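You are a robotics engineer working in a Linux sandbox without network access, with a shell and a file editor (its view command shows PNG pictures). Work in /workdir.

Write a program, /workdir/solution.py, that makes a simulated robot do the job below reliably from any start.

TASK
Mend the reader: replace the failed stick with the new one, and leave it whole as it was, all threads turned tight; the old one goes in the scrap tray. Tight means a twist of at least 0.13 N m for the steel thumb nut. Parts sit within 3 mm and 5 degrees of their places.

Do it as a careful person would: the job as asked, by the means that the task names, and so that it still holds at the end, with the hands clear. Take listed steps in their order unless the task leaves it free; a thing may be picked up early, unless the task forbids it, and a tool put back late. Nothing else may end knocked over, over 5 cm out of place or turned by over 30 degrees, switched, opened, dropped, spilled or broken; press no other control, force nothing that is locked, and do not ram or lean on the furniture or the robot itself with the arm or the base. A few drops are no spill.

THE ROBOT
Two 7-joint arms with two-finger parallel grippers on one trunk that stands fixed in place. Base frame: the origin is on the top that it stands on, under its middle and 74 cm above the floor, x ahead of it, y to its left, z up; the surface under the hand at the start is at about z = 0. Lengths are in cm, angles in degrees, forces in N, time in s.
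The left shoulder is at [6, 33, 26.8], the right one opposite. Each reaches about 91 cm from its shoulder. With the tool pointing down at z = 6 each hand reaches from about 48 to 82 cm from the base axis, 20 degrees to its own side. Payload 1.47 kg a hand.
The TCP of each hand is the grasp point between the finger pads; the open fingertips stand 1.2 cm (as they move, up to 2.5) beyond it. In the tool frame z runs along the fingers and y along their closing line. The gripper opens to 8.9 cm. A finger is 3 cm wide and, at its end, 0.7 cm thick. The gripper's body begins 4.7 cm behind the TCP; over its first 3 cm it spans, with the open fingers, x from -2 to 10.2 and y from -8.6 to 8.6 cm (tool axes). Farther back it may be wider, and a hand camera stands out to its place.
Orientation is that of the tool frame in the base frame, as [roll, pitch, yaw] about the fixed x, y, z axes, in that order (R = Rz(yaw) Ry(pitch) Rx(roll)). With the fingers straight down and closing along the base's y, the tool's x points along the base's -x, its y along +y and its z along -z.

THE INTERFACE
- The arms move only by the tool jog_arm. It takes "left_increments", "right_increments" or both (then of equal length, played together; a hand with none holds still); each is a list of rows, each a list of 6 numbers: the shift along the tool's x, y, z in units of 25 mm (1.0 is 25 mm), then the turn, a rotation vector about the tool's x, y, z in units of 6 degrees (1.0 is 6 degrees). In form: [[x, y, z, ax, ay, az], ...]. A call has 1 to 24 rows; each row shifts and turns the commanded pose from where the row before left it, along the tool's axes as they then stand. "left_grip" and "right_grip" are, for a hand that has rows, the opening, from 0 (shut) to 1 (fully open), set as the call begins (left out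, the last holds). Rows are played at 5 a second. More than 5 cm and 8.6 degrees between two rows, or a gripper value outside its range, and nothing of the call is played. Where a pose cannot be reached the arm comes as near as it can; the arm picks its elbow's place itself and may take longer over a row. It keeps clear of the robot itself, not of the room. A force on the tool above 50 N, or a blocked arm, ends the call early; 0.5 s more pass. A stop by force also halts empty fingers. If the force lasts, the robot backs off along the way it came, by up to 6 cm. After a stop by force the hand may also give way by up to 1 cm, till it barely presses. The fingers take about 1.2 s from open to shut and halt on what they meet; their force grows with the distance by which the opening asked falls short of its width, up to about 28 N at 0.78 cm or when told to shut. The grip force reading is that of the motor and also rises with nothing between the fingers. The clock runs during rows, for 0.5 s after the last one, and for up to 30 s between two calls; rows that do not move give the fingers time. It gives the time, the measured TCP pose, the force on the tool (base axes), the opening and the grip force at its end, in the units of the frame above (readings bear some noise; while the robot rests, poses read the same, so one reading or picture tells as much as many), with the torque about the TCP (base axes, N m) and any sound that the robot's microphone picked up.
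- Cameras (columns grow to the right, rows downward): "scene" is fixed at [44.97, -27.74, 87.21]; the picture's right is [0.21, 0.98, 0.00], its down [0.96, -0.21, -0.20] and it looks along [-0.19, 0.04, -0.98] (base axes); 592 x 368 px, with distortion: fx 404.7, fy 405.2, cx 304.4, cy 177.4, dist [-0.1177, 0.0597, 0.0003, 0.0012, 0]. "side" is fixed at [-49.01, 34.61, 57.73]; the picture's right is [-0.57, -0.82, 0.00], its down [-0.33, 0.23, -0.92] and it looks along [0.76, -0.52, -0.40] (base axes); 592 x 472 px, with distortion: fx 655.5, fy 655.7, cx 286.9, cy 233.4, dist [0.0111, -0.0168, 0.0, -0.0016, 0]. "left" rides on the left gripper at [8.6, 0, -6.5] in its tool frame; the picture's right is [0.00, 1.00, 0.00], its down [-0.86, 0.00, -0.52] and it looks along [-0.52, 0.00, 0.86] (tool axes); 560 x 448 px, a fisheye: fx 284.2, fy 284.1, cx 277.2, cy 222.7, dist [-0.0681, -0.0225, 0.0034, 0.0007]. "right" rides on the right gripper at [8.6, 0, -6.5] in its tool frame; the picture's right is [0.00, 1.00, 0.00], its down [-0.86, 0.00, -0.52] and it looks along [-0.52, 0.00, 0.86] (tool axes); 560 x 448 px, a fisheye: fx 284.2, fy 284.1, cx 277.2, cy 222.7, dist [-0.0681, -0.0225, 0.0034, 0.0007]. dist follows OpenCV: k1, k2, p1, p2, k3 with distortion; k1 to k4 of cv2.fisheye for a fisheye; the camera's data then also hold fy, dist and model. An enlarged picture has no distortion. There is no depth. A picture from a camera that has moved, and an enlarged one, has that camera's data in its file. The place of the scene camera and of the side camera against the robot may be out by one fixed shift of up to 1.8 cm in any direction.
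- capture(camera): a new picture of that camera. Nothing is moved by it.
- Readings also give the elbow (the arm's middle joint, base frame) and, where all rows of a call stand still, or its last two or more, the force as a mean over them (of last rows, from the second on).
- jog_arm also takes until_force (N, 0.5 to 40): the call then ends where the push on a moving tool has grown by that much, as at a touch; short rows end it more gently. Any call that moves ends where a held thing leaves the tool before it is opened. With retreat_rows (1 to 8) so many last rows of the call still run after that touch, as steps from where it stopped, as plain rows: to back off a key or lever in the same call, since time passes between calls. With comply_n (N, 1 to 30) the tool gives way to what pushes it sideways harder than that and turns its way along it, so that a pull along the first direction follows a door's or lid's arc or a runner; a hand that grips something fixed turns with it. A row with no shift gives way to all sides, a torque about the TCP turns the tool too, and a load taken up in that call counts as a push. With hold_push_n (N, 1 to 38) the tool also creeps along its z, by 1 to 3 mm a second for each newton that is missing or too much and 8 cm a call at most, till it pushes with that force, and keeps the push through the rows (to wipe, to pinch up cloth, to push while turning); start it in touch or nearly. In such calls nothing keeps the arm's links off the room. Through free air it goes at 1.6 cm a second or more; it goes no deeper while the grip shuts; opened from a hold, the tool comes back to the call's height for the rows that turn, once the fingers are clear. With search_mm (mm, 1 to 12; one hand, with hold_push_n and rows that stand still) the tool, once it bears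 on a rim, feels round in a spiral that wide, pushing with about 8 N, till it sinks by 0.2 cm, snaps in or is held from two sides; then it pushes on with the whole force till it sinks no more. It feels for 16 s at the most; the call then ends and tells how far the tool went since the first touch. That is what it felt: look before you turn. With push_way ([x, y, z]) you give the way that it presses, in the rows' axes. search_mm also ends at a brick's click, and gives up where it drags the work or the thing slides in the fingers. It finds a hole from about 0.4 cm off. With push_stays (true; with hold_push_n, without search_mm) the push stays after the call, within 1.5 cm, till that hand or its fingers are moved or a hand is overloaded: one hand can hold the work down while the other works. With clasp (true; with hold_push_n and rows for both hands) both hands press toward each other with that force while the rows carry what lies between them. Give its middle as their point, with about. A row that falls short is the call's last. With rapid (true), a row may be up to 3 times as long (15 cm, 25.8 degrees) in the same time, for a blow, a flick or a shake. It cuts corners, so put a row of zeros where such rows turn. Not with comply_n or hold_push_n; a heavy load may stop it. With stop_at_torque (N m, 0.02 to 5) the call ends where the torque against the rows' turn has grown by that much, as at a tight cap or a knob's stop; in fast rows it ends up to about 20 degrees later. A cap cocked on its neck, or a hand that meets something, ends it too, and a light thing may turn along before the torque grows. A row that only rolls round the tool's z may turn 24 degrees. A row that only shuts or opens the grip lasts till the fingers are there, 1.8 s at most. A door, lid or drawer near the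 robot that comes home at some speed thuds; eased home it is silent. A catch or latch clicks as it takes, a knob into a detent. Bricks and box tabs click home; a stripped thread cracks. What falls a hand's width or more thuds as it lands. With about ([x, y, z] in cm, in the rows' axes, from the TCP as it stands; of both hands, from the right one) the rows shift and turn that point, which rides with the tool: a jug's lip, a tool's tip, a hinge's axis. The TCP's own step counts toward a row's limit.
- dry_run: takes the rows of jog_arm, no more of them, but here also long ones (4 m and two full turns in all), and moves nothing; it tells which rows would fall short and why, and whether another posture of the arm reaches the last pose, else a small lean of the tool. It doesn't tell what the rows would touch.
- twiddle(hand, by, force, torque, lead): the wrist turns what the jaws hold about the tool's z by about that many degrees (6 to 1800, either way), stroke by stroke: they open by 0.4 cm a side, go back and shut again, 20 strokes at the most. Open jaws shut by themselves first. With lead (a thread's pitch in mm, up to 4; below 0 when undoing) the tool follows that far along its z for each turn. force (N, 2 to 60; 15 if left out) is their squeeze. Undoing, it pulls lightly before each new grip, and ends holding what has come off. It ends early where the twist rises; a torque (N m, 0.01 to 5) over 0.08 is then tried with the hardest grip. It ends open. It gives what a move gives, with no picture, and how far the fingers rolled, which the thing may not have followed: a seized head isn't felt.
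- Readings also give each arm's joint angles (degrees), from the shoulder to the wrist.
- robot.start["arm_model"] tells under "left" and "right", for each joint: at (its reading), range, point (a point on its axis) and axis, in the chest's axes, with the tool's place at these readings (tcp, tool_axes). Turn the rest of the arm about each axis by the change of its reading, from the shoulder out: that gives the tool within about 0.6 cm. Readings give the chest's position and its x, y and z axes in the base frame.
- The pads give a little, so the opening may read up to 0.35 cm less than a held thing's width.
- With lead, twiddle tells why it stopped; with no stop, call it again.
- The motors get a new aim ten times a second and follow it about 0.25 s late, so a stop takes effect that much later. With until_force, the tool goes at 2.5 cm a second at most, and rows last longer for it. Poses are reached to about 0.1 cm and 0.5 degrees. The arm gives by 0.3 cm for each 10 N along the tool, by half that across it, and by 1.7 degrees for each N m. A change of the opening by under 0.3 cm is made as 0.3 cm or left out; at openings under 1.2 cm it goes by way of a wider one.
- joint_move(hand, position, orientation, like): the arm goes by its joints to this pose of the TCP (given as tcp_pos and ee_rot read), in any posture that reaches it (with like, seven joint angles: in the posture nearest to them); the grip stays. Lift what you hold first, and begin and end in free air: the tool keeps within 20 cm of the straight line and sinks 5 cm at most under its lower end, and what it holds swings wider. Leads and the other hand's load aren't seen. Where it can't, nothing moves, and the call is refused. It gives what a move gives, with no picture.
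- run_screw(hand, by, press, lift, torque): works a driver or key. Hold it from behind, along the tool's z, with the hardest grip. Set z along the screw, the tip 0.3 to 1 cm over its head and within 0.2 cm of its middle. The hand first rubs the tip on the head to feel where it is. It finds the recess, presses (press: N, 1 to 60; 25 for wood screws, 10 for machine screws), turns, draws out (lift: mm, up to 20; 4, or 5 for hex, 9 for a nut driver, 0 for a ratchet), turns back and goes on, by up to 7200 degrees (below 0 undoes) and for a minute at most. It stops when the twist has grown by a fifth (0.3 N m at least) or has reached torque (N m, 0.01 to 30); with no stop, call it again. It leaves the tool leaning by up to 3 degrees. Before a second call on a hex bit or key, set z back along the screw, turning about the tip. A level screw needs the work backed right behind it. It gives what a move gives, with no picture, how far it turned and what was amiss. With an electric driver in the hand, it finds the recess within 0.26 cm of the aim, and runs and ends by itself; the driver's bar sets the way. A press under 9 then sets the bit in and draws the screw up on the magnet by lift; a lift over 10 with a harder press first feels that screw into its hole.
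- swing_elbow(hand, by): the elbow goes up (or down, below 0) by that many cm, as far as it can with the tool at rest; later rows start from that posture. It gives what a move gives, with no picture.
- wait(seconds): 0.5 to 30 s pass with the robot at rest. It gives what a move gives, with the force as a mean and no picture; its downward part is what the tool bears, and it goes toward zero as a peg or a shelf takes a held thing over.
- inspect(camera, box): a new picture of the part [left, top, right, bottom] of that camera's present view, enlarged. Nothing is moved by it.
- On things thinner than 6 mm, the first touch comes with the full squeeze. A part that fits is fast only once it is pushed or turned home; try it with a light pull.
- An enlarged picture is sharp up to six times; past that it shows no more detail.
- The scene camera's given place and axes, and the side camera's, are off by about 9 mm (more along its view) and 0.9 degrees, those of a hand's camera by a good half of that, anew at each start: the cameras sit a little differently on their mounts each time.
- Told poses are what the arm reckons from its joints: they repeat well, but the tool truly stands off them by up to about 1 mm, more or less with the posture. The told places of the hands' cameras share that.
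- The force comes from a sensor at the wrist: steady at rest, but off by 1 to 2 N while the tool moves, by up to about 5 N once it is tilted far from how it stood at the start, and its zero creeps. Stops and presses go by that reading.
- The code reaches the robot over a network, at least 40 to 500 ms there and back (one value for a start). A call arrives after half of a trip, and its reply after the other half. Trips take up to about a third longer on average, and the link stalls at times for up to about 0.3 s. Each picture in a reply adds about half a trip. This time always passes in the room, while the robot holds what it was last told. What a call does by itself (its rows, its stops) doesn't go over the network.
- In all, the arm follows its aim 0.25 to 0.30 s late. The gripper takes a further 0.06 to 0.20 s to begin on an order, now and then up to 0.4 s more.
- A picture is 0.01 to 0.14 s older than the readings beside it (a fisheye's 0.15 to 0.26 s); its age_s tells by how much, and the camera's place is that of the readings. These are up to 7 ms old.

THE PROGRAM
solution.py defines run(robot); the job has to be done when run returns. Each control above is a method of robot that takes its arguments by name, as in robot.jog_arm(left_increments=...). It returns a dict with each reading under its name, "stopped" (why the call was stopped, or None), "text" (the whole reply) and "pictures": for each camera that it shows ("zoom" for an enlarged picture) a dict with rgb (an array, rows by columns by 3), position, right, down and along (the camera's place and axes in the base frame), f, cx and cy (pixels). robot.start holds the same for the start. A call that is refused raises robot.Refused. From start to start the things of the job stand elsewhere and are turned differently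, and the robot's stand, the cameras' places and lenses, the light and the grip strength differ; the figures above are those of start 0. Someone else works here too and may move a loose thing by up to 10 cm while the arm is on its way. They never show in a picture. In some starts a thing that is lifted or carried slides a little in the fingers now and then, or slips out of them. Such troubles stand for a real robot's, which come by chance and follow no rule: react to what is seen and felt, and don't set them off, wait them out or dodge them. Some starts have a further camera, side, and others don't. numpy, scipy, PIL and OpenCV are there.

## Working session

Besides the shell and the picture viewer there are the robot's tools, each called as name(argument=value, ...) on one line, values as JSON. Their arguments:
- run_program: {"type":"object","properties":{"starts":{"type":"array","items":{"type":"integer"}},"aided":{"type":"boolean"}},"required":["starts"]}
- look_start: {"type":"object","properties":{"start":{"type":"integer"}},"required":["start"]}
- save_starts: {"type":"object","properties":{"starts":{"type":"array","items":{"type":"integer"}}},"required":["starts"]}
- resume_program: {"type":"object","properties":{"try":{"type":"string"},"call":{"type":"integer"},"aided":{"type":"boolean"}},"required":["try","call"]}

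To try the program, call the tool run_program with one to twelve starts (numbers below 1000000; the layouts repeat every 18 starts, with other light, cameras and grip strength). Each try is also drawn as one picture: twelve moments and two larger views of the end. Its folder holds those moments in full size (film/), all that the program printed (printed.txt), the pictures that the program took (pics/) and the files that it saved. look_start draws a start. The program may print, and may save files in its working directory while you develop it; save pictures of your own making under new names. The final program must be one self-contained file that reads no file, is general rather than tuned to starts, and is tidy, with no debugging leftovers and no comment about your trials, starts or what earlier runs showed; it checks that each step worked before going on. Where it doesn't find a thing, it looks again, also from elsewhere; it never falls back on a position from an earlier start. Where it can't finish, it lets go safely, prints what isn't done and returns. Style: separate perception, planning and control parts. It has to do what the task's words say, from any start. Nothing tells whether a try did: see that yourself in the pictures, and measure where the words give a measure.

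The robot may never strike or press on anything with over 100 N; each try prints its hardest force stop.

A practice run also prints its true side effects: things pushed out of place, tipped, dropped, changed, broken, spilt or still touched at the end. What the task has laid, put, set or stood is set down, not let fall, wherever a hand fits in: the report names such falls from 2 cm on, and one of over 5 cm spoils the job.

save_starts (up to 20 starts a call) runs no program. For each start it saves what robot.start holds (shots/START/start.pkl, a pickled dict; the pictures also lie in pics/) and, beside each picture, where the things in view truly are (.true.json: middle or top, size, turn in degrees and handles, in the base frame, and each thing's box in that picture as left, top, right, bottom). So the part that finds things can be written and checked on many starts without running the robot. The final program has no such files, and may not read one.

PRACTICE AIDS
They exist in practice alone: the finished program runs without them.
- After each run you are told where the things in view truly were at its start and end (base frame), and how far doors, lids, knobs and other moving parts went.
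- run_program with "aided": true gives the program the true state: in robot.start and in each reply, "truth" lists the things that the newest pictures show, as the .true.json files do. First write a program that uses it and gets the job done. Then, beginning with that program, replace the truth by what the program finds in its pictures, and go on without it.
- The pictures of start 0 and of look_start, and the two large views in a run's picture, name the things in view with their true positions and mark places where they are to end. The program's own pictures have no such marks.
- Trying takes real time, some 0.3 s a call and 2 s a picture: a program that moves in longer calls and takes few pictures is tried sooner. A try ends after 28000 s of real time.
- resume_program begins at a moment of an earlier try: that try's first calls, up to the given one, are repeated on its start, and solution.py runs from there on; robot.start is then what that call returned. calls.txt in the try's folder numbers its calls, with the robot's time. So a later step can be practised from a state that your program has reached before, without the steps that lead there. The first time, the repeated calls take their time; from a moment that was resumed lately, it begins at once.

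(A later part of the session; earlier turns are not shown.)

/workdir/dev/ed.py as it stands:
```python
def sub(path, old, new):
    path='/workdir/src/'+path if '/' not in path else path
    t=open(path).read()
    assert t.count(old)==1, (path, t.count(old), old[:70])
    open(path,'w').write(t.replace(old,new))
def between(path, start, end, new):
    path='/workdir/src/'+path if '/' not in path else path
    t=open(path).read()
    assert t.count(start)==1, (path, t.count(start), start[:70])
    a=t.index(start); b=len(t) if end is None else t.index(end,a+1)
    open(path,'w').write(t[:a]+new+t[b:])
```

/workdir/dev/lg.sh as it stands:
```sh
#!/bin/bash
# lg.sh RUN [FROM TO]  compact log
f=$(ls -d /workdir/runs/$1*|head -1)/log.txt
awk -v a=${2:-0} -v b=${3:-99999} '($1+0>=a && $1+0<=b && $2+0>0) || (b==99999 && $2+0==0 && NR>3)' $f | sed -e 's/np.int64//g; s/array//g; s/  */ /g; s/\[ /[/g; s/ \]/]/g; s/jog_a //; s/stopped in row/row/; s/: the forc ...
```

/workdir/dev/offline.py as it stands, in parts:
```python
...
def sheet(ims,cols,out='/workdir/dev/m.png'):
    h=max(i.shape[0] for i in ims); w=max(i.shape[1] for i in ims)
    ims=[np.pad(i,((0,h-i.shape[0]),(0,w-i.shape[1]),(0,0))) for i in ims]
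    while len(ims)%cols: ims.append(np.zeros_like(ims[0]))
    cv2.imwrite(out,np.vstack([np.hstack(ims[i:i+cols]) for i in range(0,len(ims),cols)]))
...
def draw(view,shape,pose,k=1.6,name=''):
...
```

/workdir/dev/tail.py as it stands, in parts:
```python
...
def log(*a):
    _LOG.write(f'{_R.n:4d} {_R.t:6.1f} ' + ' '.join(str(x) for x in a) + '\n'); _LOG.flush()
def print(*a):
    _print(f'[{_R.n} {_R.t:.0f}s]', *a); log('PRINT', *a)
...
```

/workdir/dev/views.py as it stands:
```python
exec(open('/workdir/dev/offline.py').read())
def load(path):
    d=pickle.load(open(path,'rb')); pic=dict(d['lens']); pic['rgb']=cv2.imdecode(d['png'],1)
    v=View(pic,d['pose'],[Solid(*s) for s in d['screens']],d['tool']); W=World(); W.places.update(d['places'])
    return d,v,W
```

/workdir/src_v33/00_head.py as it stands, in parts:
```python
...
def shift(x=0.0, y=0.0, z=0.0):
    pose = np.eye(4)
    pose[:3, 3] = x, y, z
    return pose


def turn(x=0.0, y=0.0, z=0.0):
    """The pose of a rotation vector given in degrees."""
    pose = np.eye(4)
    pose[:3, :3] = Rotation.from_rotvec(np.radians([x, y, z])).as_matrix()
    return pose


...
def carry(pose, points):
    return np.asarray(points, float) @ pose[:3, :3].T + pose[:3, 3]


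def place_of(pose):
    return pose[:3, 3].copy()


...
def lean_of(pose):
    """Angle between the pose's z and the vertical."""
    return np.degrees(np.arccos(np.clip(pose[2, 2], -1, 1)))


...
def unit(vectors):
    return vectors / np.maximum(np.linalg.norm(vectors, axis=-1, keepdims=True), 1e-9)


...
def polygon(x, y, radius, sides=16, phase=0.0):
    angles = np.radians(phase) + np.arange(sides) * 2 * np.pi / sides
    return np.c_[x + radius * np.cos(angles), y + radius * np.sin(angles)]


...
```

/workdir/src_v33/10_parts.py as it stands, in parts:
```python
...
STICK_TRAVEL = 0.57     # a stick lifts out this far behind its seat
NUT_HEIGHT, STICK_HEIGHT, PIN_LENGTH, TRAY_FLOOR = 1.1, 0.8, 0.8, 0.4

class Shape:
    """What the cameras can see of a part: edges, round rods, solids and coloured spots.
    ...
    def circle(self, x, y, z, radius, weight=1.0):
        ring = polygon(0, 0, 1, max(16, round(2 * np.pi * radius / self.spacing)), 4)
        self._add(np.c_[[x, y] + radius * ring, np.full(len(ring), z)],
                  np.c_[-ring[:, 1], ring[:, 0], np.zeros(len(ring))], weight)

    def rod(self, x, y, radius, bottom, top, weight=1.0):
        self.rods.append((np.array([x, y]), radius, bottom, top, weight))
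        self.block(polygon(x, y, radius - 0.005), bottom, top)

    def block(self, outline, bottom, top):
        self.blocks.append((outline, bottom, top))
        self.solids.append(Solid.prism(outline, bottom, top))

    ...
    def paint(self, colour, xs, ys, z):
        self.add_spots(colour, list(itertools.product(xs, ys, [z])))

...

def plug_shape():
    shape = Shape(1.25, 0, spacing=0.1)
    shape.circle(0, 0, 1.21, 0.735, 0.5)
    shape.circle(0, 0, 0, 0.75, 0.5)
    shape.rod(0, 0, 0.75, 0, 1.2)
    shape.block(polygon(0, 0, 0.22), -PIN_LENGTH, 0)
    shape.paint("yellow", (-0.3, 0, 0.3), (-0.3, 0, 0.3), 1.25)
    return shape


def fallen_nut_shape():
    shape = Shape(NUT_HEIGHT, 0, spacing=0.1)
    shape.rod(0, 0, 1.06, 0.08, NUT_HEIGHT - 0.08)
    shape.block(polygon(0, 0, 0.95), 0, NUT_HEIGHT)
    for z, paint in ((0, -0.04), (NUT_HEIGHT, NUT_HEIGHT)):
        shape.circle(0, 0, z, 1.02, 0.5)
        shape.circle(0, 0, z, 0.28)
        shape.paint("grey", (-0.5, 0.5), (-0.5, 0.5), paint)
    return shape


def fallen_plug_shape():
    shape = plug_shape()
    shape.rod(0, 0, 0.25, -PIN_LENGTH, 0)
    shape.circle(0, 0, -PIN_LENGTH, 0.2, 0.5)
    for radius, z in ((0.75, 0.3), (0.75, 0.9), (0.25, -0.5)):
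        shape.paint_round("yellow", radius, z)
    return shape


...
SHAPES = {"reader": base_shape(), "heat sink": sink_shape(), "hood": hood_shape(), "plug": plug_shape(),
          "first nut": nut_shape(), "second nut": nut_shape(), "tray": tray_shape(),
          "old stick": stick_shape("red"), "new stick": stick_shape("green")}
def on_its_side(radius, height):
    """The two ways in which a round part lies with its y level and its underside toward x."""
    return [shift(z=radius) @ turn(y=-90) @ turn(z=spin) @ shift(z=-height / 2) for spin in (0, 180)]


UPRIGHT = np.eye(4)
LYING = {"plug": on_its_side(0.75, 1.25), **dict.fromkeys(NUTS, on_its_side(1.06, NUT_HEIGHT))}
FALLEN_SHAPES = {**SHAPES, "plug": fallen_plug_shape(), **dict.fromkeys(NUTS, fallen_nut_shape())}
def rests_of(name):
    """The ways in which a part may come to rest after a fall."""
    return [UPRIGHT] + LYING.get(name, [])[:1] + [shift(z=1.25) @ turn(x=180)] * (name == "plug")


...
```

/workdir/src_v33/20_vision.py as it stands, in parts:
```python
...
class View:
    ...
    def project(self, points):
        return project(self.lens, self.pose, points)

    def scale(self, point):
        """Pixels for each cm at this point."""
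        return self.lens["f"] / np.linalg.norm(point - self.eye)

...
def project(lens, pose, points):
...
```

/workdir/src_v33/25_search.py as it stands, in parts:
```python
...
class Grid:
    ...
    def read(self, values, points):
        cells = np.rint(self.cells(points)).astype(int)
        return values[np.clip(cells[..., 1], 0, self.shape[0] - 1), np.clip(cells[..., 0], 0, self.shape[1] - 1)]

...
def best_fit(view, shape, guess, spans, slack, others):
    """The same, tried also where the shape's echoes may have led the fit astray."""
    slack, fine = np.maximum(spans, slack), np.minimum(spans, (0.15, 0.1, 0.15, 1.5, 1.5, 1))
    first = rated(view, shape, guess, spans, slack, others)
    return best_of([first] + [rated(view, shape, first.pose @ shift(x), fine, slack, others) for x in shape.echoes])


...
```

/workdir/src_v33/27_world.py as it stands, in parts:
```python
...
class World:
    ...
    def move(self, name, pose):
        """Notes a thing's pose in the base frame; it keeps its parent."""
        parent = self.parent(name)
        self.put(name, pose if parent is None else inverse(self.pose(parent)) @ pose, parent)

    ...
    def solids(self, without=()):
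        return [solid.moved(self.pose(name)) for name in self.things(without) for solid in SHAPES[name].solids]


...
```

```bash
cd /workdir && grep -E "^== (9|10|13|14) " runs/033_start{25,28,31,34}/printed.txt; dev/lg.sh 033_start34 447 600 | grep -E "REFIT|URGE|HEARD|\[0.14|\[-0.14|=====" | cut -c1-200 | head -60
```

```text
runs/033_start25/printed.txt:== 9 [415 748s] draw the old stick from its socket
runs/033_start25/printed.txt:== 10 [497 901s] put the old stick in the tray
runs/033_start25/printed.txt:== 13 [582 1059s] push the plug in
runs/033_start25/printed.txt:== 14 [698 1236s] put the heat sink on
runs/033_start28/printed.txt:== 9 [387 668s] draw the old stick from its socket
runs/033_start28/printed.txt:== 10 [436 748s] put the old stick in the tray
runs/033_start28/printed.txt:== 13 [519 880s] push the plug in
runs/033_start28/printed.txt:== 14 [547 928s] put the heat sink on
runs/033_start31/printed.txt:== 9 [399 865s] draw the old stick from its socket
runs/033_start31/printed.txt:== 10 [474 1036s] put the old stick in the tray
runs/033_start31/printed.txt:== 13 [561 1228s] push the plug in
runs/033_start31/printed.txt:== 14 [592 1292s] put the heat sink on
runs/033_start34/printed.txt:== 9 [447 812s] draw the old stick from its socket
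runs/033_start34/printed.txt:== 10 [573 1043s] put the old stick in the tray
runs/033_start34/printed.txt:== 13 [654 1180s] push the plug in
runs/033_start34/printed.txt:== 14 [676 1218s] put the heat sink on
 447 812.2 REFIT plug on second nut True rating 0.92 moved [-0.08 -0.01 0 0 -0.01 0] ERR [0.12 -0.04 0.02] yaw 0.6 tilt 0
 447 812.2 ===== 9 draw the old stick from its socket
 451 816.2 REFIT old stick on reader True rating 0.97 moved [0.29 0.02 0 -0.01 0.64 0.03] ERR [0.09 0.02 -0.01] yaw -0.2 tilt 90
 468 857.8 r 3 [0.14 0.05 0.08 0 0 0] -> [30.43, -11.11, 3.99] [157.6, 21.0, -125.4] F [-4.1, -0.9, 22.9] T [-0.06, 0.24, -0.03] w 0.0 
 475 867.6 l 3 [0.14 0 -0.03 0 0 0] -> [32.47, -2.92, 4.32] [179.7, 13.7, 58.7] F [-2.6, -2.5, 1.3] T [0.2, -0.1, 0.02] w 2.21 
 476 868.9 l 3 [0.14 0 -0.03 0 0 0] -> [32.47, -2.92, 4.32] [179.6, 13.7, 58.7] F [-2.5, -4.5, 1.2] T [0.21, -0.06, 0.04] w 2.21 
 477 870.1 l 3 [0.14 0 -0.03 0 0 0] -> [32.72, -2.56, 4.31] [179.6, 13.7, 58.7] F [0.0, -1.1, 1.1] T [0.22, 0.01, -0.06] w 2.21 HEARD pop 
 477 870.1 URGE (True, [('left', ([0 , 0.3, 0.3])), ('right', ([-0.9, 0.2, 23.1]))])
 486 886.1 REFIT old stick on reader True rating 0.73 moved [-0.14 0.06 0 0.01 0.39 0.02] ERR [0.07 -0.01 -0.02] yaw -0.3 tilt 90
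 504 927.5 r 3 [0.14 0.04 0.08 0 0 0] -> [30.39, -11.1, 4.0] [157.8, 21.1, -125.5] F [-3.6, -2.8, 30.8] T [-0.11, 0.29, 0.01] w 0.0 
 512 938.8 l 3 [0.14 0 -0.03 0 0 0] -> [32.76, -2.51, 4.29] [179.9, 13.7, 58.6] F [-0.1, -1.6, 0.9] T [0.28, -0.04, -0.04] w 2.21 
 513 940.0 l 3 [0.14 0 -0.03 0 0 0] -> [32.83, -2.49, 4.31] [179.9, 13.8, 58.6] F [-2.3, -2.9, 1.2] T [0.21, -0.05, 0.0] w 2.21 
 513 940.0 URGE (np.True_, [('left', ([-2. , -1.5, 0])), ('right', ([-1.8, 0.4, 30.6]))])
 524 955.9 REFIT old stick on reader True rating 0.82 moved [-0.09 0.04 -0.25 0.01 -0.81 0.06] ERR [-0.05 -0.16 -0.26] yaw -0.3 tilt 90
 533 983.5 joint l 1 [0 0 0 0 0 0] -> [32.77, -2.53, 34.0] [-180.0, 0.0, 58.6] F [0.1, -0.9, 1.6] T [0.14, 0.0, -0.01] w 3.2 q [56 -7 -3 106 0 81 112] 
 551 1010.9 l 3 [0.14 0 -0.04 0 0 0] -> [32.74, -2.52, 4.13] [179.8, 14.8, 58.5] F [-1.0, -4.0, 1.0] T [0.2, -0.07, -0.04] w 2.21 
 552 1012.2 l 3 [0.14 0 -0.04 0 0 0] -> [32.74, -2.51, 4.13] [179.8, 15.0, 58.5] F [-2.6, -5.5, 0.9] T [0.14, -0.04, -0.01] w 2.21 
 553 1013.4 l 3 [0.14 0 -0.04 0 0 0] -> [32.73, -2.5, 4.14] [179.8, 15.1, 58.4] F [-2.7, -7.2, 0.8] T [0.09, -0.03, -0.02] w 2.21 
 554 1014.6 l 3 [0.14 0 -0.04 0 0 0] -> [32.74, -2.52, 4.18] [179.8, 15.3, 58.4] F [-5.1, -9.8, 1.1] T [0.04, -0.05, 0.03] w 2.21 
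 555 1015.9 l 3 [0.14 0 -0.04 0 0 0] -> [32.74, -2.52, 4.18] [179.9, 15.4, 58.4] F [-6.8, -11.0, 1.6] T [0.05, 0.01, 0.06] w 2.21 
 556 1017.1 l 3 [0.14 0 -0.04 0 0 0] -> [32.73, -2.51, 4.19] [179.8, 15.5, 58.3] F [-6.9, -12.8, 0.9] T [0.0, 0.03, 0.05] w 2.21 
 563 1025.7 URGE (np.False_, [('left', ([-12.1, -23.3, 0.3])), ('right', ([-2.2, 0.4, 36.2]))])
 569 1038.8 r 14 [-0.14 6.72 -22.2 30.1 0.55 0.22] -> [33.8, -13.68, 34.04] [-179.9, -0.1, -121.7] F [0.0, -0.4, -0.7] T [0.06, -0.01, 0.01] w 0.0 q [22 -28 10 124 4 83 152] 
 572 1043.2 REFIT old stick on reader True rating 0.88 moved [-0.31 -0.03 0 0 0.34 0.05] ERR [0.12 -0.03 0] yaw -0.5 tilt 90
 573 1043.2 ===== 10 put the old stick in the tray
 585 1062.7 REFIT old stick on left True rating 0.93 moved [0.03 0.02 0 -0.04 -0.39 -0.02] ERR [0.14 0.01 0.01] yaw -0.2 tilt 90
 589 1070.5 wait ([-1.1, -0.9, 1.4], [0.14, -0.13, -0.02]) ([0.2, -0.3, -0.3], [0.05, 0.02, 0.01]) 
 593 1073.2 REFIT old stick on tray True rating 0.95 moved [0.02 0.02 0.01 -0.02 0.18 0.1] ERR [0.04 0.02 0.02] yaw 0.4 tilt 90
 593 1073.2 ===== 11 lay the new stick in
 595 1081.1 l 24 [-4.51 -6.79 -0.34 -6.93 8.34 86.98] -> [21.5, -22.21, 7.47] [180.0, -8.7, 2.8] F [-1.3, -1.0, 1.5] T [0.14, -0.17, 0.01] w 3.2 q [68 30 10 104 -19 47 92] 
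```

```bash
cd /workdir && for r in 033_start28 033_start31 033_start34 031_start22; do n=$(grep -E "PUSH_PLUG" runs/$r/log.txt | head -1 | awk '{print $1}'); echo "--- $r $n"; dev/lg.sh $r $((n-14)) $((n+6)) | grep -v -E "ROUTE|APPROACH|LOCATE" | cut -c1-190; done
```

```text
--- 033_start28 543
 529 905.0 RATE reader left 0.99 [21.41 2.72 -0.05] yaw -88.5 moved [-0.05 -0.02 -0.05 -0.07 0.18 0.07] ERR [-0.09 0.02 -0.1] yaw -0.5 tilt 0
 530 905.0 REFIT plug on left True rating 0.94 moved [-0.13 -0.01 -0.16 0.01 2.5 0] ERR [-0.07 0.19 -0.13] yaw 30.5 tilt 0
 531 906.8 l 4 [-0.09 -0.02 1.82 -0.12 2.11 -0.03] -> [21.3, 7.31, 5.39] [179.9, -2.1, -88.5] F [-0.2, -0.1, -0.2] T [0.03, -0.04, 0.03] w 1.48 
 532 909.0 l 11 [-0.03 0 0.81 0 0 0] force=4.5 -> [21.34, 7.22, 5.06] [179.9, -2.1, -88.5] F [-0.2, 0.0, -0.1] T [0.01, -0.02, 0.02] w 1.48 STOP row 8 (left hand) touch
 533 910.2 wait ([-0.1, 0.2, -0.1], [0.0, -0.02, 0.03]) ([0.1, 0.3, 0.2], [-0.01, -0.03, 0.01]) 
 534 914.6 l 19 [-0.01 0 0.2 0 0 0] -> [21.34, 7.24, 4.85] [179.9, -2.3, -88.5] F [-0.6, 0.4, -0.1] T [-0.01, -0.05, 0.02] w 1.48 
 535 915.6 l 2 [-0.02 0 0.01 0 0.2 0] -> [21.34, 7.24, 4.83] [179.9, -2.3, -88.5] F [-0.4, 0.0, -0.4] T [0.01, -0.05, 0.03] w 1.48 
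 536 917.0 l 4 [-0.01 0 0.25 0 0 0] force=4.5 -> [21.34, 7.29, 4.61] [179.9, -2.3, -88.5] F [-0.3, -0.2, -0.4] T [0.0, -0.06, 0.02] w 1.48 
 536 917.0 THREAD_ON True
 537 918.2 l 3 [-0.01 0 0.14 0 0 0] -> [21.3, 7.27, 4.43] [179.8, -2.3, -88.5] F [-0.5, -0.3, -0.3] T [0.01, -0.03, 0.02] w 1.48 
 538 919.5 l 3 [-0.01 0 0.14 0 0 0] -> [21.31, 7.25, 4.39] [179.9, -2.3, -88.5] F [-0.3, -0.2, 1.7] T [0.01, -0.04, 0.02] w 1.48 
 539 920.7 l 3 [-0.01 0 0.14 0 0 0] -> [21.31, 7.23, 4.38] [179.9, -2.3, -88.5] F [-1.3, 0.9, 5.5] T [0.04, -0.03, 0.02] w 1.48 
 540 921.9 l 3 [-0.01 0 0.14 0 0 0] -> [21.32, 7.23, 4.36] [179.8, -2.3, -88.5] F [-2.1, 2.5, 8.6] T [0.06, -0.02, 0.01] w 1.48 
 541 923.1 l 3 [-0.01 0 0.14 0 0 0] -> [21.33, 7.22, 4.36] [179.8, -2.3, -88.5] F [-2.7, 3.6, 11.6] T [0.08, 0.01, 0.01] w 1.48 
 542 924.3 l 3 [-0.01 0 0.14 0 0 0] -> [21.3, 7.24, 4.22] [179.8, -2.3, -88.6] F [-4.2, 5.0, 15.2] T [0.1, 0.03, 0.02] w 1.48 HEARD snap 
 542 924.3 URGE (True, [('left', ([-4. , 5.1, 15.4]))])
 543 925.6 l 3 [0.03 0.04 -0.46 -0.1 0 0.1] -> [21.29, 7.24, 4.22] [179.9, -2.3, -88.5] F [-0.2, -0.7, 0.2] T [0.02, -0.06, 0.04] w 1.48 
 543 925.6 PUSH_PLUG True
 544 926.8 l 1 [0 0 0 0 0 0] grip=2.6 -> [21.29, 7.25, 4.22] [179.9, -2.3, -88.5] F [-0.3, -0.1, -0.2] T [0.02, -0.06, 0.03] w 2.55 
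 545 928.4 l 5 [0.18 0.01 -4.5 0 0 0] -> [21.26, 7.21, 8.72] [179.9, -2.3, -88.5] F [-0.4, 0.0, -0.3] T [0.02, -0.07, 0.02] w 2.55 
 546 928.4 RATE reader left 1.00 [21.4 2.6 -0.06] yaw -88.4 moved [0.12 -0.01 -0.06 -0.01 0.26 0.12] ERR [-0.1 0.09 -0.11] yaw -0.4 tilt 0
 547 928.4 REFIT plug on reader True rating 0.96 moved [-0.03 0 0 0.01 0.01 0] ERR [-0.12 0.12 0] yaw 30.6 tilt 0
 547 928.4 CONFIRM True
 547 928.4 MOVE_PART True cpu 1.7
 547 928.4 ===== 14 put the heat sink on
 547 928.4 CHOOSE_VISIT ('left', (3))
 548 930.7 l 1 [0 0 0 0 0 0] grip=6.0 -> [21.26, 7.21, 8.7] [179.9, -2.3, -88.5] F [-0.4, -0.1, -0.3] T [0.04, -0.07, 0.02] w 5.96 
 549 933.6 l 11 [3.92 -13.13 1.72 0.13 -2.28 0.05] -> [34.55, 3.55, 7.06] [180.0, -0.1, -88.6] F [-0.4, 0.1, -0.4] T [0.0, -0.07, 0.02] w 5.96 q [48 5 -2 141 0 34 -43] 
--- 033_start31 588
 574 1263.3 l 11 [-0.03 0 0.81 0 0 0] force=4.5 -> [24.77, -0.35, 5.1] [179.9, -1.9, -78.1] F [-0.1, 0.4, -0.2] T [-0.07, -0.04, -0.02] w 1.47 STOP row 8 (left hand) touch
 575 1264.8 wait ([-0.2, 0.4, -0.3], [-0.06, -0.04, -0.02]) ([0.8, 0.1, 0.1], [0.01, 0.12, 0.01]) 
 576 1269.6 l 19 [-0.01 0 0.2 0 0 0] -> [24.71, -0.34, 4.85] [179.9, -2.0, -78.6] F [-1.7, -0.2, -0.9] T [-0.06, 0.02, -0.03] w 1.47 
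 577 1271.0 l 2 [-0.02 0.06 0.05 -0.02 0.1 0.5] -> [24.7, -0.24, 4.85] [180.0, -2.1, -78.5] F [-0.4, -0.3, -0.2] T [-0.08, -0.01, -0.02] w 1.47 
 578 1272.7 l 4 [-0.01 0 0.2 0 0 0] force=4.5 -> [24.72, -0.26, 4.61] [180.0, -2.1, -78.5] F [0.0, -0.2, -0.5] T [-0.06, -0.05, -0.01] w 1.47 
 578 1272.7 THREAD_ON True
 579 1274.3 l 3 [-0.01 0 0.14 0 0 0] -> [24.71, -0.28, 4.48] [180.0, -2.1, -78.5] F [-0.3, 0.1, -0.5] T [-0.06, -0.04, -0.02] w 1.47 
 580 1275.9 l 3 [-0.01 0 0.14 0 0 0] -> [24.7, -0.27, 4.41] [180.0, -2.1, -78.5] F [-0.1, 0.1, 0.4] T [-0.04, -0.05, -0.02] w 1.47 
 581 1277.5 l 3 [-0.01 0 0.14 0 0 0] -> [24.71, -0.32, 4.4] [180.0, -2.1, -78.6] F [-0.9, 1.3, 4.6] T [-0.03, -0.02, -0.02] w 1.47 
 582 1279.0 l 3 [-0.01 0 0.14 0 0 0] -> [24.74, -0.34, 4.41] [180.0, -2.1, -78.5] F [-1.7, 2.9, 7.5] T [0.03, -0.01, -0.02] w 1.47 
 583 1280.6 l 3 [-0.01 0 0.14 0 0 0] -> [24.74, -0.34, 4.4] [-180.0, -2.0, -78.5] F [-3.0, 5.2, 12.8] T [0.07, 0.0, -0.03] w 1.47 
 584 1282.2 l 3 [0 0 0.14 0 0 0] -> [24.75, -0.34, 4.4] [179.9, -2.0, -78.5] F [-3.5, 6.2, 15.2] T [0.09, 0.03, -0.02] w 1.47 
 585 1283.7 l 3 [0 0 0.14 0 0 0] -> [24.75, -0.34, 4.39] [179.9, -2.1, -78.6] F [-4.0, 7.3, 17.7] T [0.09, 0.05, -0.04] w 1.47 
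 586 1285.3 l 3 [-0.01 0 0.14 0 0 0] -> [24.74, -0.39, 4.31] [180.0, -2.2, -78.6] F [-5.0, 8.6, 21.5] T [0.08, 0.04, -0.03] w 1.47 
 587 1286.9 l 3 [-0.01 0 0.14 0 0 0] -> [24.69, -0.35, 4.2] [179.9, -2.2, -78.6] F [-4.7, 8.7, 19.8] T [-0.01, 0.02, -0.03] w 1.47 HEARD snap 
 587 1286.9 URGE (True, [('left', ([-4.7, 8.5, 20.1]))])
 588 1288.7 l 4 [0.06 0.03 -0.82 -0.03 0.17 0.03] -> [24.69, -0.35, 4.2] [180.0, -2.3, -79.0] F [-0.1, 0.2, -0.2] T [-0.1, -0.07, 0.0] w 1.47 
 588 1288.7 PUSH_PLUG True
 589 1290.3 l 1 [0 0 0 0 0 0] grip=2.6 -> [24.7, -0.35, 4.19] [180.0, -2.3, -79.0] F [-0.2, 0.4, -0.4] T [-0.07, -0.04, -0.01] w 2.55 
 590 1292.0 l 4 [0.18 0.01 -4.5 0 0 0] -> [24.69, -0.35, 8.66] [180.0, -2.3, -79.0] F [-0.1, 0.2, -0.7] T [-0.05, -0.03, -0.02] w 2.55 
 591 1292.0 RATE reader left 0.99 [25.63 -4.85 0] yaw -78.2 moved [0.16 -0.01 0 0.02 0.08 0.2] ERR [0.03 0.04 -0.05] yaw -0.2 tilt 0
 592 1292.0 REFIT plug on reader True rating 0.89 moved [-0.01 0 0 0.02 0 0] ERR [-0.03 -0.03 0.05] yaw -30.2 tilt 0
 592 1292.0 CONFIRM True
 592 1292.0 MOVE_PART True cpu 1.9
 592 1292.0 ===== 14 put the heat sink on
 592 1292.0 CHOOSE_VISIT ('left', (3))
 593 1295.8 l 1 [0 0 0 0 0 0] grip=6.0 -> [24.69, -0.35, 8.65] [180.0, -2.3, -79.0] F [-0.1, 0.2, -0.7] T [-0.05, -0.04, -0.03] w 5.95 
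 594 1299.7 l 14 [13.03 12.64 1.86 -0.86 -2.26 44.28] -> [10.2, -11.26, 7.07] [-180.0, -0.1, -123.1] F [0.0, 0.4, -0.4] T [-0.07, -0.02, -0.02] w 5.95 q [80 10 5 134 -1 36 -38] 
--- 033_start34 672
 658 1191.6 l 6 [0.02 0.01 2.1 0.03 0.03 0.04] force=6 -> [41.04, -22.56, 6.24] [179.9, 0.0, 73.7] F [-0.8, -0.6, 0.7] T [0.08, -0.14, -0.01] w 2.61 
 659 1193.9 l 8 [0 -0.01 2.41 0.03 0 0.04] force=5 -> [40.99, -22.52, 3.87] [179.9, 0.0, 73.7] F [-1.0, -0.5, 0.9] T [0.07, -0.16, -0.02] w 2.61 
 659 1193.9 COME_DOWN True
 660 1195.3 l 1 [0 0 0 0 0 0] grip=0.47 -> [41.0, -22.52, 3.89] [179.9, 0.1, 73.7] F [-0.9, -0.6, 1.1] T [0.09, -0.15, -0.02] w 1.49 
 660 1195.3 CLOSE_ON True
 661 1197.9 l 10 [0.01 -0.01 -2.24 -0.05 -0.07 -0.07] force=9 -> [40.98, -22.57, 6.15] [179.9, 0.0, 73.7] F [-0.8, -0.6, 0.7] T [0.1, -0.13, -0.01] w 1.49 
 662 1203.6 l 24 [18.91 -14.76 -1.31 0.08 -0.08 15.26] -> [34.99, 0.95, 7.3] [-180.0, -0.1, 58.3] F [-0.9, -0.7, 0.7] T [0.1, -0.14, -0.02] w 1.49 q [50 8 -2 136 0 36 106] 
 663 1203.6 RATE reader left 0.96 [32.52 -2.99 -0.04] yaw -121.5 moved [0 0 -0.04 -0.02 -0.01 0.08] ERR [0.12 0.01 -0.09] yaw -0.5 tilt 0
 664 1203.6 REFIT plug on left True rating 0.77 moved [-0.02 0 -0.05 0 2.6 0] ERR [0.1 -0.06 -0.03] yaw 20.3 tilt 0
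 665 1205.5 l 4 [0.17 -0.02 1.9 0.04 -2.64 -0.12] -> [34.99, 1.05, 5.39] [179.8, 3.0, 58.3] F [-0.8, -0.7, 0.5] T [0.1, -0.14, -0.01] w 1.45 
 666 1208.1 l 10 [0.04 0 0.79 0 0 0] force=4.5 -> [34.95, 0.95, 4.67] [179.8, 3.0, 58.3] F [-1.2, -0.2, 1.8] T [0.09, -0.13, -0.01] w 1.45 
 666 1208.1 THREAD_ON True
 667 1209.4 l 3 [0.01 0 0.14 0 0 0] -> [34.96, 0.94, 4.65] [179.8, 3.0, 58.3] F [-2.7, 0.6, 5.8] T [0.2, -0.14, -0.02] w 1.45 
 668 1210.6 l 3 [0.01 0 0.14 0 0 0] -> [34.96, 0.94, 4.64] [179.9, 3.0, 58.3] F [-3.3, 1.5, 8.2] T [0.21, -0.08, -0.02] w 1.45 
 669 1211.8 l 3 [0.01 0 0.14 0 0 0] -> [34.96, 0.94, 4.63] [179.9, 3.0, 58.3] F [-4.1, 2.6, 10.7] T [0.2, -0.04, -0.03] w 1.45 
 670 1213.2 l 3 [0.01 0 0.14 0 0 0] -> [34.95, 0.95, 4.63] [179.9, 3.0, 58.3] F [-5.9, 4.4, 15.5] T [0.25, -0.02, -0.04] w 1.45 
 671 1214.4 l 3 [0.01 0 0.14 0 0 0] -> [34.93, 0.98, 4.53] [179.9, 3.0, 58.3] F [-6.3, 4.7, 16.2] T [0.29, 0.0, -0.05] w 1.45 HEARD snap 
 671 1214.4 URGE (True, [('left', ([-5.5, 5.4, 15.7]))])
 672 1215.7 l 3 [-0.07 -0.02 -0.58 0 -0.14 0.11] -> [34.92, 0.98, 4.53] [179.9, 2.8, 58.3] F [-0.6, 1.5, 2.3] T [0.26, -0.16, -0.04] w 1.45 
 672 1215.7 PUSH_PLUG True
 673 1216.9 l 1 [0 0 0 0 0 0] grip=2.6 -> [34.91, 0.86, 4.52] [179.9, 2.8, 58.3] F [-1.2, -1.0, 1.2] T [0.16, -0.2, -0.02] w 2.57 
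 674 1218.5 l 5 [-0.23 0.01 -4.49 0 0 0] -> [34.93, 0.94, 9.01] [179.9, 2.8, 58.3] F [-0.6, -0.9, 0.7] T [0.14, -0.1, -0.02] w 2.57 
 675 1218.5 RATE reader left 0.98 [32.48 -3. -0.04] yaw -121.6 moved [0.03 -0.02 -0.04 -0.06 -0.11 -0.14] ERR [0.09 0 -0.09] yaw 0.4 tilt 0
 676 1218.5 REFIT plug on reader True rating 0.98 moved [0.01 0.01 0 0 0 0] ERR [0.09 -0.04 -0.01] yaw 16.4 tilt 0
 676 1218.5 CONFIRM True
 676 1218.5 MOVE_PART True cpu 1.8
 676 1218.5 ===== 14 put the heat sink on
 676 1218.5 CHOOSE_VISIT ('left', (0))
 677 1221.0 l 1 [0 0 0 0 0 0] grip=6.0 -> [34.92, 0.94, 8.99] [179.9, 2.8, 58.3] F [-0.7, -1.0, 0.7] T [0.15, -0.12, -0.02] w 5.97 
 678 1224.8 l 15 [24.03 4.59 1.3 0.1 2.92 -0.04] -> [51.49, 19.04, 7.02] [-179.9, -0.1, 58.3] F [-1.1, -0.5, 0.9] T [0.07, -0.18, -0.01] w 5.97 q [30 15 -12 126 5 39 72] 
--- 031_start22 
 1 2.3 l 6 [0 0 -2.89 0 0 0] -> [44.55, 23.64, 34.01] [180.0, 0.0, -179.9] F [0.1, -0.1, 0.0] T [0.01, 0.01, 0.0] w 8.88 
 2 7.6 joint l 1 [0 0 0 0 0 0] -> [-22.61, 49.47, 34.0] [179.8, 0.2, 149.9] F [0.0, 0.0, -0.1] T [0.0, 0.0, 0.0] w 8.88 q [-146 -29 -3 125 -1 84 1] 
 3 10.0 r 6 [0 0 -0.9 0.1 0 0] -> [35.87, -15.91, 33.98] [179.9, 0.0, 179.9] F [0.0, -0.1, -0.6] T [0.02, 0.01, 0.0] w 8.88 
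 4 15.1 joint r 1 [0 0 0 0 0 0] -> [-22.59, -49.46, 33.99] [-180.0, 0.1, -150.2] F [0.2, -0.5, -0.4] T [0.08, 0.03, 0.01] w 8.88 q [-146 -29 -3 125 -2 83 2] 
 6 15.1 RATE reader None 0.74 [28.38 4.54 0] yaw 88.6 moved [-0.06 0.02 0 0 0 0.61] ERR [-1.72 -0.66 -0.05] yaw 0.6 tilt 0
```

```bash
cd /workdir && cat > dev/t_plug.py <<'EOF'
exec(open('/workdir/dev/views.py').read())
ims=[]
for p in ['033_start28/v_0530','033_start31/v_0572','033_start34/v_0664','033_start28/v_0547','033_start29/v_0380','033_start26/v_0424']:
    d,v,W=load('/workdir/runs/'+p+'.pkl'); g=d['guess']
    c=v.project(carry(g,[[0,0,.3]]))[0]; s=v.scale(place_of(g)); k=230/s
    M=np.array([[k,0,290-k*c[0]],[0,k,290-k*c[1]]]); im=cv2.warpAffine(v.rgb[:,:,::-1],M,(580,580),flags=cv2.INTER_CUBIC)
    im=(255*(im/255.)**.6).astype(np.uint8)
    for r,z in ((.75,0),(.75,1.25),(.25,-.8)):
        for q in v.project(carry(g,np.c_[polygon(0,0,r,24),np.full(24,z)])): cv2.circle(im,tuple(int(16*x) for x in M@[*q,1]),24,(255,0,0),-1,cv2.LINE_AA,4)
    ims.append(im)
sheet(ims,3)
EOF
python3 dev/t_plug.py
```

```text
(no output)
```

View /workdir/dev/m.png

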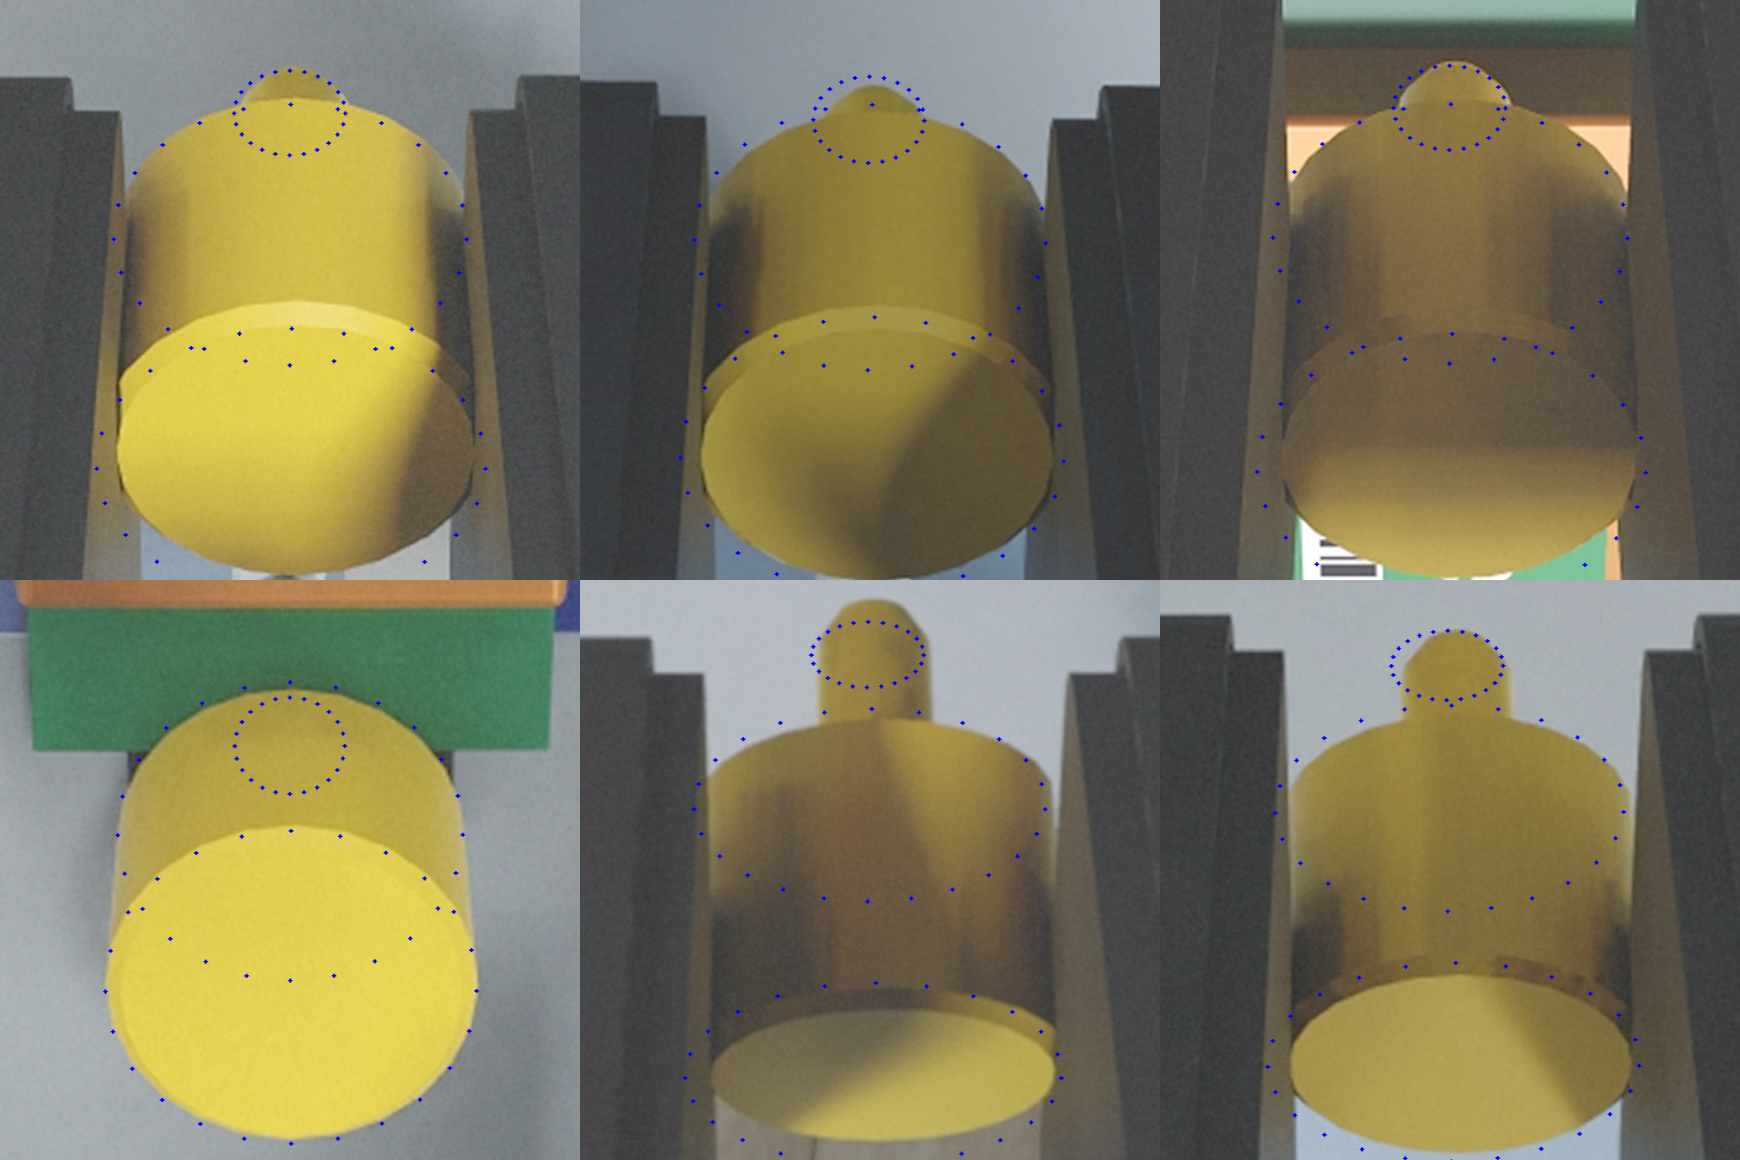

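```bash
cd /workdir && cat > /tmp/e1.py <<'EOF'
exec(open('/workdir/dev/ed.py').read())
between('10_parts.py','def plug_shape():','def fallen_nut_shape():','''def plug_shape():
    shape = Shape(PLUG_HEIGHT, 0, spacing=0.1)
    for z, radius, weight in ((PLUG_HEIGHT, 0.69, 0.5), (1.155, 0.745, 0.5), (0, 0.745, 0.5), (-PIN_LENGTH, 0.14, 0.3)):
        shape.circle(0, 0, z, radius, weight)
    shape.block(polygon(0, 0, 0.68), 1.15, PLUG_HEIGHT - 0.01)
    shape.rod(0, 0, 0.745, 0, 1.15)
    shape.rod(0, 0, 0.25, -0.55, 0, 0.5)
    shape.block(polygon(0, 0, 0.13), -PIN_LENGTH, -0.55)
    shape.paint("yellow", (-0.3, 0, 0.3), (-0.3, 0, 0.3), PLUG_HEIGHT)
    return shape


''')
sub('10_parts.py','''    shape.rod(0, 0, 0.25, -PIN_LENGTH, 0)
    shape.circle(0, 0, -PIN_LENGTH, 0.2, 0.5)
''','')
sub('10_parts.py','NUT_HEIGHT, STICK_HEIGHT, PIN_LENGTH, TRAY_FLOOR = 1.1, 0.8, 0.8, 0.4','NUT_HEIGHT, STICK_HEIGHT, PLUG_HEIGHT, PIN_LENGTH, TRAY_FLOOR = 1.1, 0.8, 1.25, 0.8, 0.4')
sub('10_parts.py','on_its_side(0.75, 1.25)','on_its_side(0.75, PLUG_HEIGHT)')
sub('10_parts.py','[shift(z=1.25) @ turn(x=180)]','[shift(z=PLUG_HEIGHT) @ turn(x=180)]')
EOF
python3 /tmp/e1.py; cat > dev/t_plug2.py <<'EOF'
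exec(open('/workdir/dev/views.py').read())
import re
ims=[]
for r in sorted(glob.glob('/workdir/runs/03[13]*')):
  for l in open(r+'/log.txt'):
    m=re.match(r'\s*(\d+) .*REFIT plug on (left|right)',l)
    if not m: continue
    d,v,W=load(f'{r}/v_{int(m[1]):04d}.pkl'); g=d['guess']; W.move('plug',g)
    slack=(0.03,0.03,0.03,0.3,0.3,0)
    rating,pose=best_fit(v,SHAPES['plug'],g,d['spans'],slack,W.solids(without=['plug']))
    t=[t for t in d['truth'] if t['name']=='retaining plug'][0]
    print(r[-11:],m[1],f'{rating:.2f}','new',between(g,pose)[[0,2,4]],'old',between(g,d['result'])[[0,2,4]],'err new',carry(pose,(0,0,.22))-t['centre'],'old',carry(d['result'],(0,0,.22))-t['centre'],f"lean {lean_of(pose):.1f} old {lean_of(d['result']):.1f} true",t['tilt'])
    if len(ims)<8 and '033' in r: ims.append(draw(v,SHAPES['plug'],pose,1.0,m[1]))
sheet(ims,4)
EOF
python3 dev/t_plug2.py
```

```text
031_start20 365 0.85 new [ 0.21 -0.12  0.18] old [ 0.01 -0.    2.2 ] err new [-0.05 -0.23 -0.09] old [-0.02 -0.04  0.03] lean 0.2 old 2.2 true 1
031_start20 524 0.79 new [ 0.09 -0.15  0.26] old [ 0.12 -0.16 -2.2 ] err new [-0.11 -0.06 -0.12] old [-0.12 -0.08 -0.13] lean 0.3 old 2.4 true 0
031_start21 413 0.76 new [ 0.02 -0.02  4.57] old [ 0.06 -0.02  2.71] err new [0.04 0.05 0.06] old [0.01 0.06 0.06] lean 4.5 old 2.6 true 3
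031_start22 380 0.73 new [ 0.2  -0.12  2.52] old [ 0.04 -0.01  4.44] err new [-0.22  0.08 -0.1 ] old [-0.06  0.04  0.01] lean 2.4 old 4.3 true 3
031_start22 517 0.79 new [-0.07 -0.11  0.81] old [-0.07 -0.14 -2.56] err new [ 0.14  0.13 -0.1 ] old [ 0.14  0.14 -0.13] lean 0.9 old 2.5 true 0
031_start23 382 0.83 new [ 0.22 -0.12  2.58] old [-0.06  0.04  4.42] err new [-0.24 -0.1  -0.1 ] old [0.   0.02 0.06] lean 2.8 old 4.6 true 3
033_start25 408 0.77 new [ 0.17 -0.12  0.27] old [ 0.11 -0.09  3.54] err new [-0.06  0.14 -0.13] old [-0.04  0.1  -0.1 ] lean 0.1 old 3.4 true 1
033_start25 593 0.83 new [-0.13 -0.16  0.56] old [-0.11 -0.17 -2.79] err new [-0.06  0.1  -0.13] old [-0.06  0.09 -0.14] lean 0.7 old 2.7 true 0
033_start25 621 0.74 new [-0.11  0.21  2.6 ] old [-0.08  0.21 -0.7 ] err new [-0.12  0.15 -0.09] old [-0.11  0.14 -0.09] lean 2.6 old 0.7 true 2
033_start25 647 0.73 new [-0.02  0.01  2.9 ] old [ 0.    0.01 -0.42] err new [-0.06  0.09 -0.07] old [-0.06  0.08 -0.07] lean 3.2 old 0.2 true 3
033_start25 673 0.75 new [-0.03  0.    3.08] old [-0.    0.01 -0.23] err new [-0.04  0.14 -0.07] old [-0.04  0.12 -0.06] lean 2.8 old 0.5 true 2
033_start26 424 0.78 new [ 0.2  -0.12  0.36] old [-0.05  0.04  3.07] err new [-0.15  0.26 -0.14] old [-0.02  0.05  0.02] lean 0.2 old 2.9 true 1
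033_start28 380 0.81 new [ 0.24 -0.07  1.17] old [-0.01  0.06  3.16] err new [ 0.11  0.04 -0.09] old [-0.12 -0.04  0.05] lean 1.4 old 3.4 true 2
033_start28 530 0.89 new [-0.07 -0.13 -0.2 ] old [-0.13 -0.16  2.5 ] err new [-0.07  0.15 -0.11] old [-0.07  0.19 -0.13] lean 0.6 old 2.1 true 0
033_start29 380 0.80 new [ 0.17 -0.15  5.9 ] old [ 0.24 -0.17  3.69] err new [ 0.02 -0.31 -0.19] old [ 0.01 -0.38 -0.21] lean 5.9 old 3.7 true 6
033_start29 450 0.90 new [ 0.07 -0.11 -1.19] old [ 0.12 -0.13 -3.7 ] err new [-0.1   0.09 -0.13] old [-0.12  0.11 -0.17] lean 89.0 old 86.5 true 88
033_start29 479 0.91 new [ 0.13 -0.09 -2.16] old [ 0.18 -0.13 -4.66] err new [ 0.01 -0.11 -0.16] old [ 0.01 -0.14 -0.2 ] lean 87.9 old 85.4 true 87
033_start29 508 0.81 new [-0.31 -0.06  1.36] old [-0.11 -0.    1.37] err new [-0.05  0.04 -0.17] old [-0.04  0.1   0.04] lean 88.6 old 88.6 true 88
033_start29 561 0.89 new [ 0.24 -0.13  1.65] old [ 0.3  -0.17 -1.02] err new [ 0.02 -0.08 -0.14] old [ 0.02 -0.12 -0.18] lean 91.5 old 88.8 true 91
033_start29 592 0.87 new [-0.26 -0.05  0.84] old [-0.1   0.    1.38] err new [-0.13  0.06  0.03] old [ 0.01 -0.02  0.08] lean 0.8 old 1.4 true 2
033_start31 392 0.76 new [ 0.13 -0.12  0.83] old [ 0.06 -0.07  3.92] err new [-0.08  0.13 -0.12] old [-0.06  0.07 -0.07] lean 1.0 old 4.0 true 2
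033_start31 572 0.88 new [-0.1  -0.09 -0.38] old [-0.17 -0.14  2.12] err new [-0.03  0.11 -0.1 ] old [-0.04  0.17 -0.15] lean 0.7 old 1.8 true 0
033_start34 440 0.87 new [ 0.21 -0.08  0.43] old [-0.02  0.05  2.18] err new [-0.   -0.26 -0.06] old [ 0.05 -0.04  0.07] lean 0.6 old 2.4 true 1
033_start34 664 0.71 new [-0.09 -0.01  5.29] old [-0.02 -0.05  2.6 ] err new [ 0.13 -0.01  0.01] old [ 0.1  -0.06 -0.03] lean 5.5 old 2.8 true 0
```

```bash
cd /workdir && cat > dev/t_plug3.py <<'EOF'
exec(open('/workdir/dev/views.py').read())
import re
data=[]
for r in sorted(glob.glob('/workdir/runs/03[13]*')):
  for l in open(r+'/log.txt'):
    m=re.match(r'\s*(\d+) .*REFIT plug on (left|right)',l)
    if not m: continue
    d,v,W=load(f'{r}/v_{int(m[1]):04d}.pkl'); W.move('plug',d['guess']); t=[t for t in d['truth'] if t['name']=='retaining plug'][0]
    data.append((d,v,W,t))
print(data[0][3])
def model(H,R,rt,ch,rp=0.14):
    shape = Shape(H, 0, spacing=0.1)
    for z, radius, weight in ((H, rt, 0.5), (H-ch, R, 0.5), (0, R, 0.5), (-0.8, rp, 0.3)): shape.circle(0, 0, z, radius, weight)
    shape.block(polygon(0, 0, rt-.01), H-ch, H - 0.01); shape.rod(0, 0, R, 0, H-ch-.005); shape.rod(0, 0, 0.25, -0.55, 0, 0.5)
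    shape.block(polygon(0, 0, rp-.01), -0.8, -0.55); shape.paint("yellow", (-0.3, 0, 0.3), (-0.3, 0, 0.3), H); return shape
for p in [(1.25,.745,.69,.095),(1.2,.745,.69,.095),(1.2,.735,.68,.09),(1.2,.75,.68,.09),(1.22,.735,.68,.09),(1.2,.75,.70,.1),(1.2,.73,.675,.08),(1.2,.75,.69,.09,.12),(1.2,.75,.69,.09,.16)]:
    S=model(*p); out=[]
    for d,v,W,t in data:
        g=d['guess']; rating,pose=best_fit(v,S,g,d['spans'],(0.03,0.03,0.03,0.3,0.3,0),W.solids(without=['plug']))
        e=carry(pose,(0,0,.2))-t['centre']-[0,0,-.05]; ray=unit(place_of(g)-v.eye)
        out.append((rating,e@ray,between(g,pose)[:3]@(ray@g[:3,:3]),abs(lean_of(pose)-t['tilt'])))
    o=np.array(out); print(p,'rating %.2f  along-ray err %.2f +- %.2f  vs nominal %.2f +- %.2f  tilt err mean %.1f max %.1f'%(o[:,0].mean(),o[:,1].mean(),o[:,1].std(),o[:,2].mean(),o[:,2].std(),o[:,3].mean(),o[:,3].max()))
EOF
python3 dev/t_plug3.py
```

```text
{'name': 'retaining plug', 'centre': [34.9, -11.0, 4.3], 'size': [1.5, 1.5, 2.1], 'yaw': -101.0, 'tilt': 1, 'foot_top_z': [3.3, 5.4]}
(1.25, 0.745, 0.69, 0.095) rating 0.81  along-ray err 0.16 +- 0.09  vs nominal 0.16 +- 0.10  tilt err mean 0.9 max 5.5
(1.2, 0.745, 0.69, 0.095) rating 0.80  along-ray err -0.10 +- 0.07  vs nominal -0.09 +- 0.09  tilt err mean 0.8 max 3.3
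(1.2, 0.735, 0.68, 0.09) rating 0.81  along-ray err -0.16 +- 0.06  vs nominal -0.16 +- 0.10  tilt err mean 0.7 max 3.3
(1.2, 0.75, 0.68, 0.09) rating 0.82  along-ray err -0.11 +- 0.07  vs nominal -0.11 +- 0.10  tilt err mean 0.7 max 1.7
(1.22, 0.735, 0.68, 0.09) rating 0.81  along-ray err -0.05 +- 0.06  vs nominal -0.05 +- 0.10  tilt err mean 0.5 max 1.0
(1.2, 0.75, 0.7, 0.1) rating 0.78  along-ray err -0.05 +- 0.07  vs nominal -0.05 +- 0.09  tilt err mean 1.1 max 3.7
(1.2, 0.73, 0.675, 0.08) rating 0.82  along-ray err -0.19 +- 0.10  vs nominal -0.18 +- 0.09  tilt err mean 0.6 max 3.0
(1.2, 0.75, 0.69, 0.09, 0.12) rating 0.81  along-ray err -0.07 +- 0.06  vs nominal -0.07 +- 0.08  tilt err mean 0.7 max 2.0
(1.2, 0.75, 0.69, 0.09, 0.16) rating 0.82  along-ray err -0.08 +- 0.07  vs nominal -0.07 +- 0.09  tilt err mean 0.8 max 2.6
```

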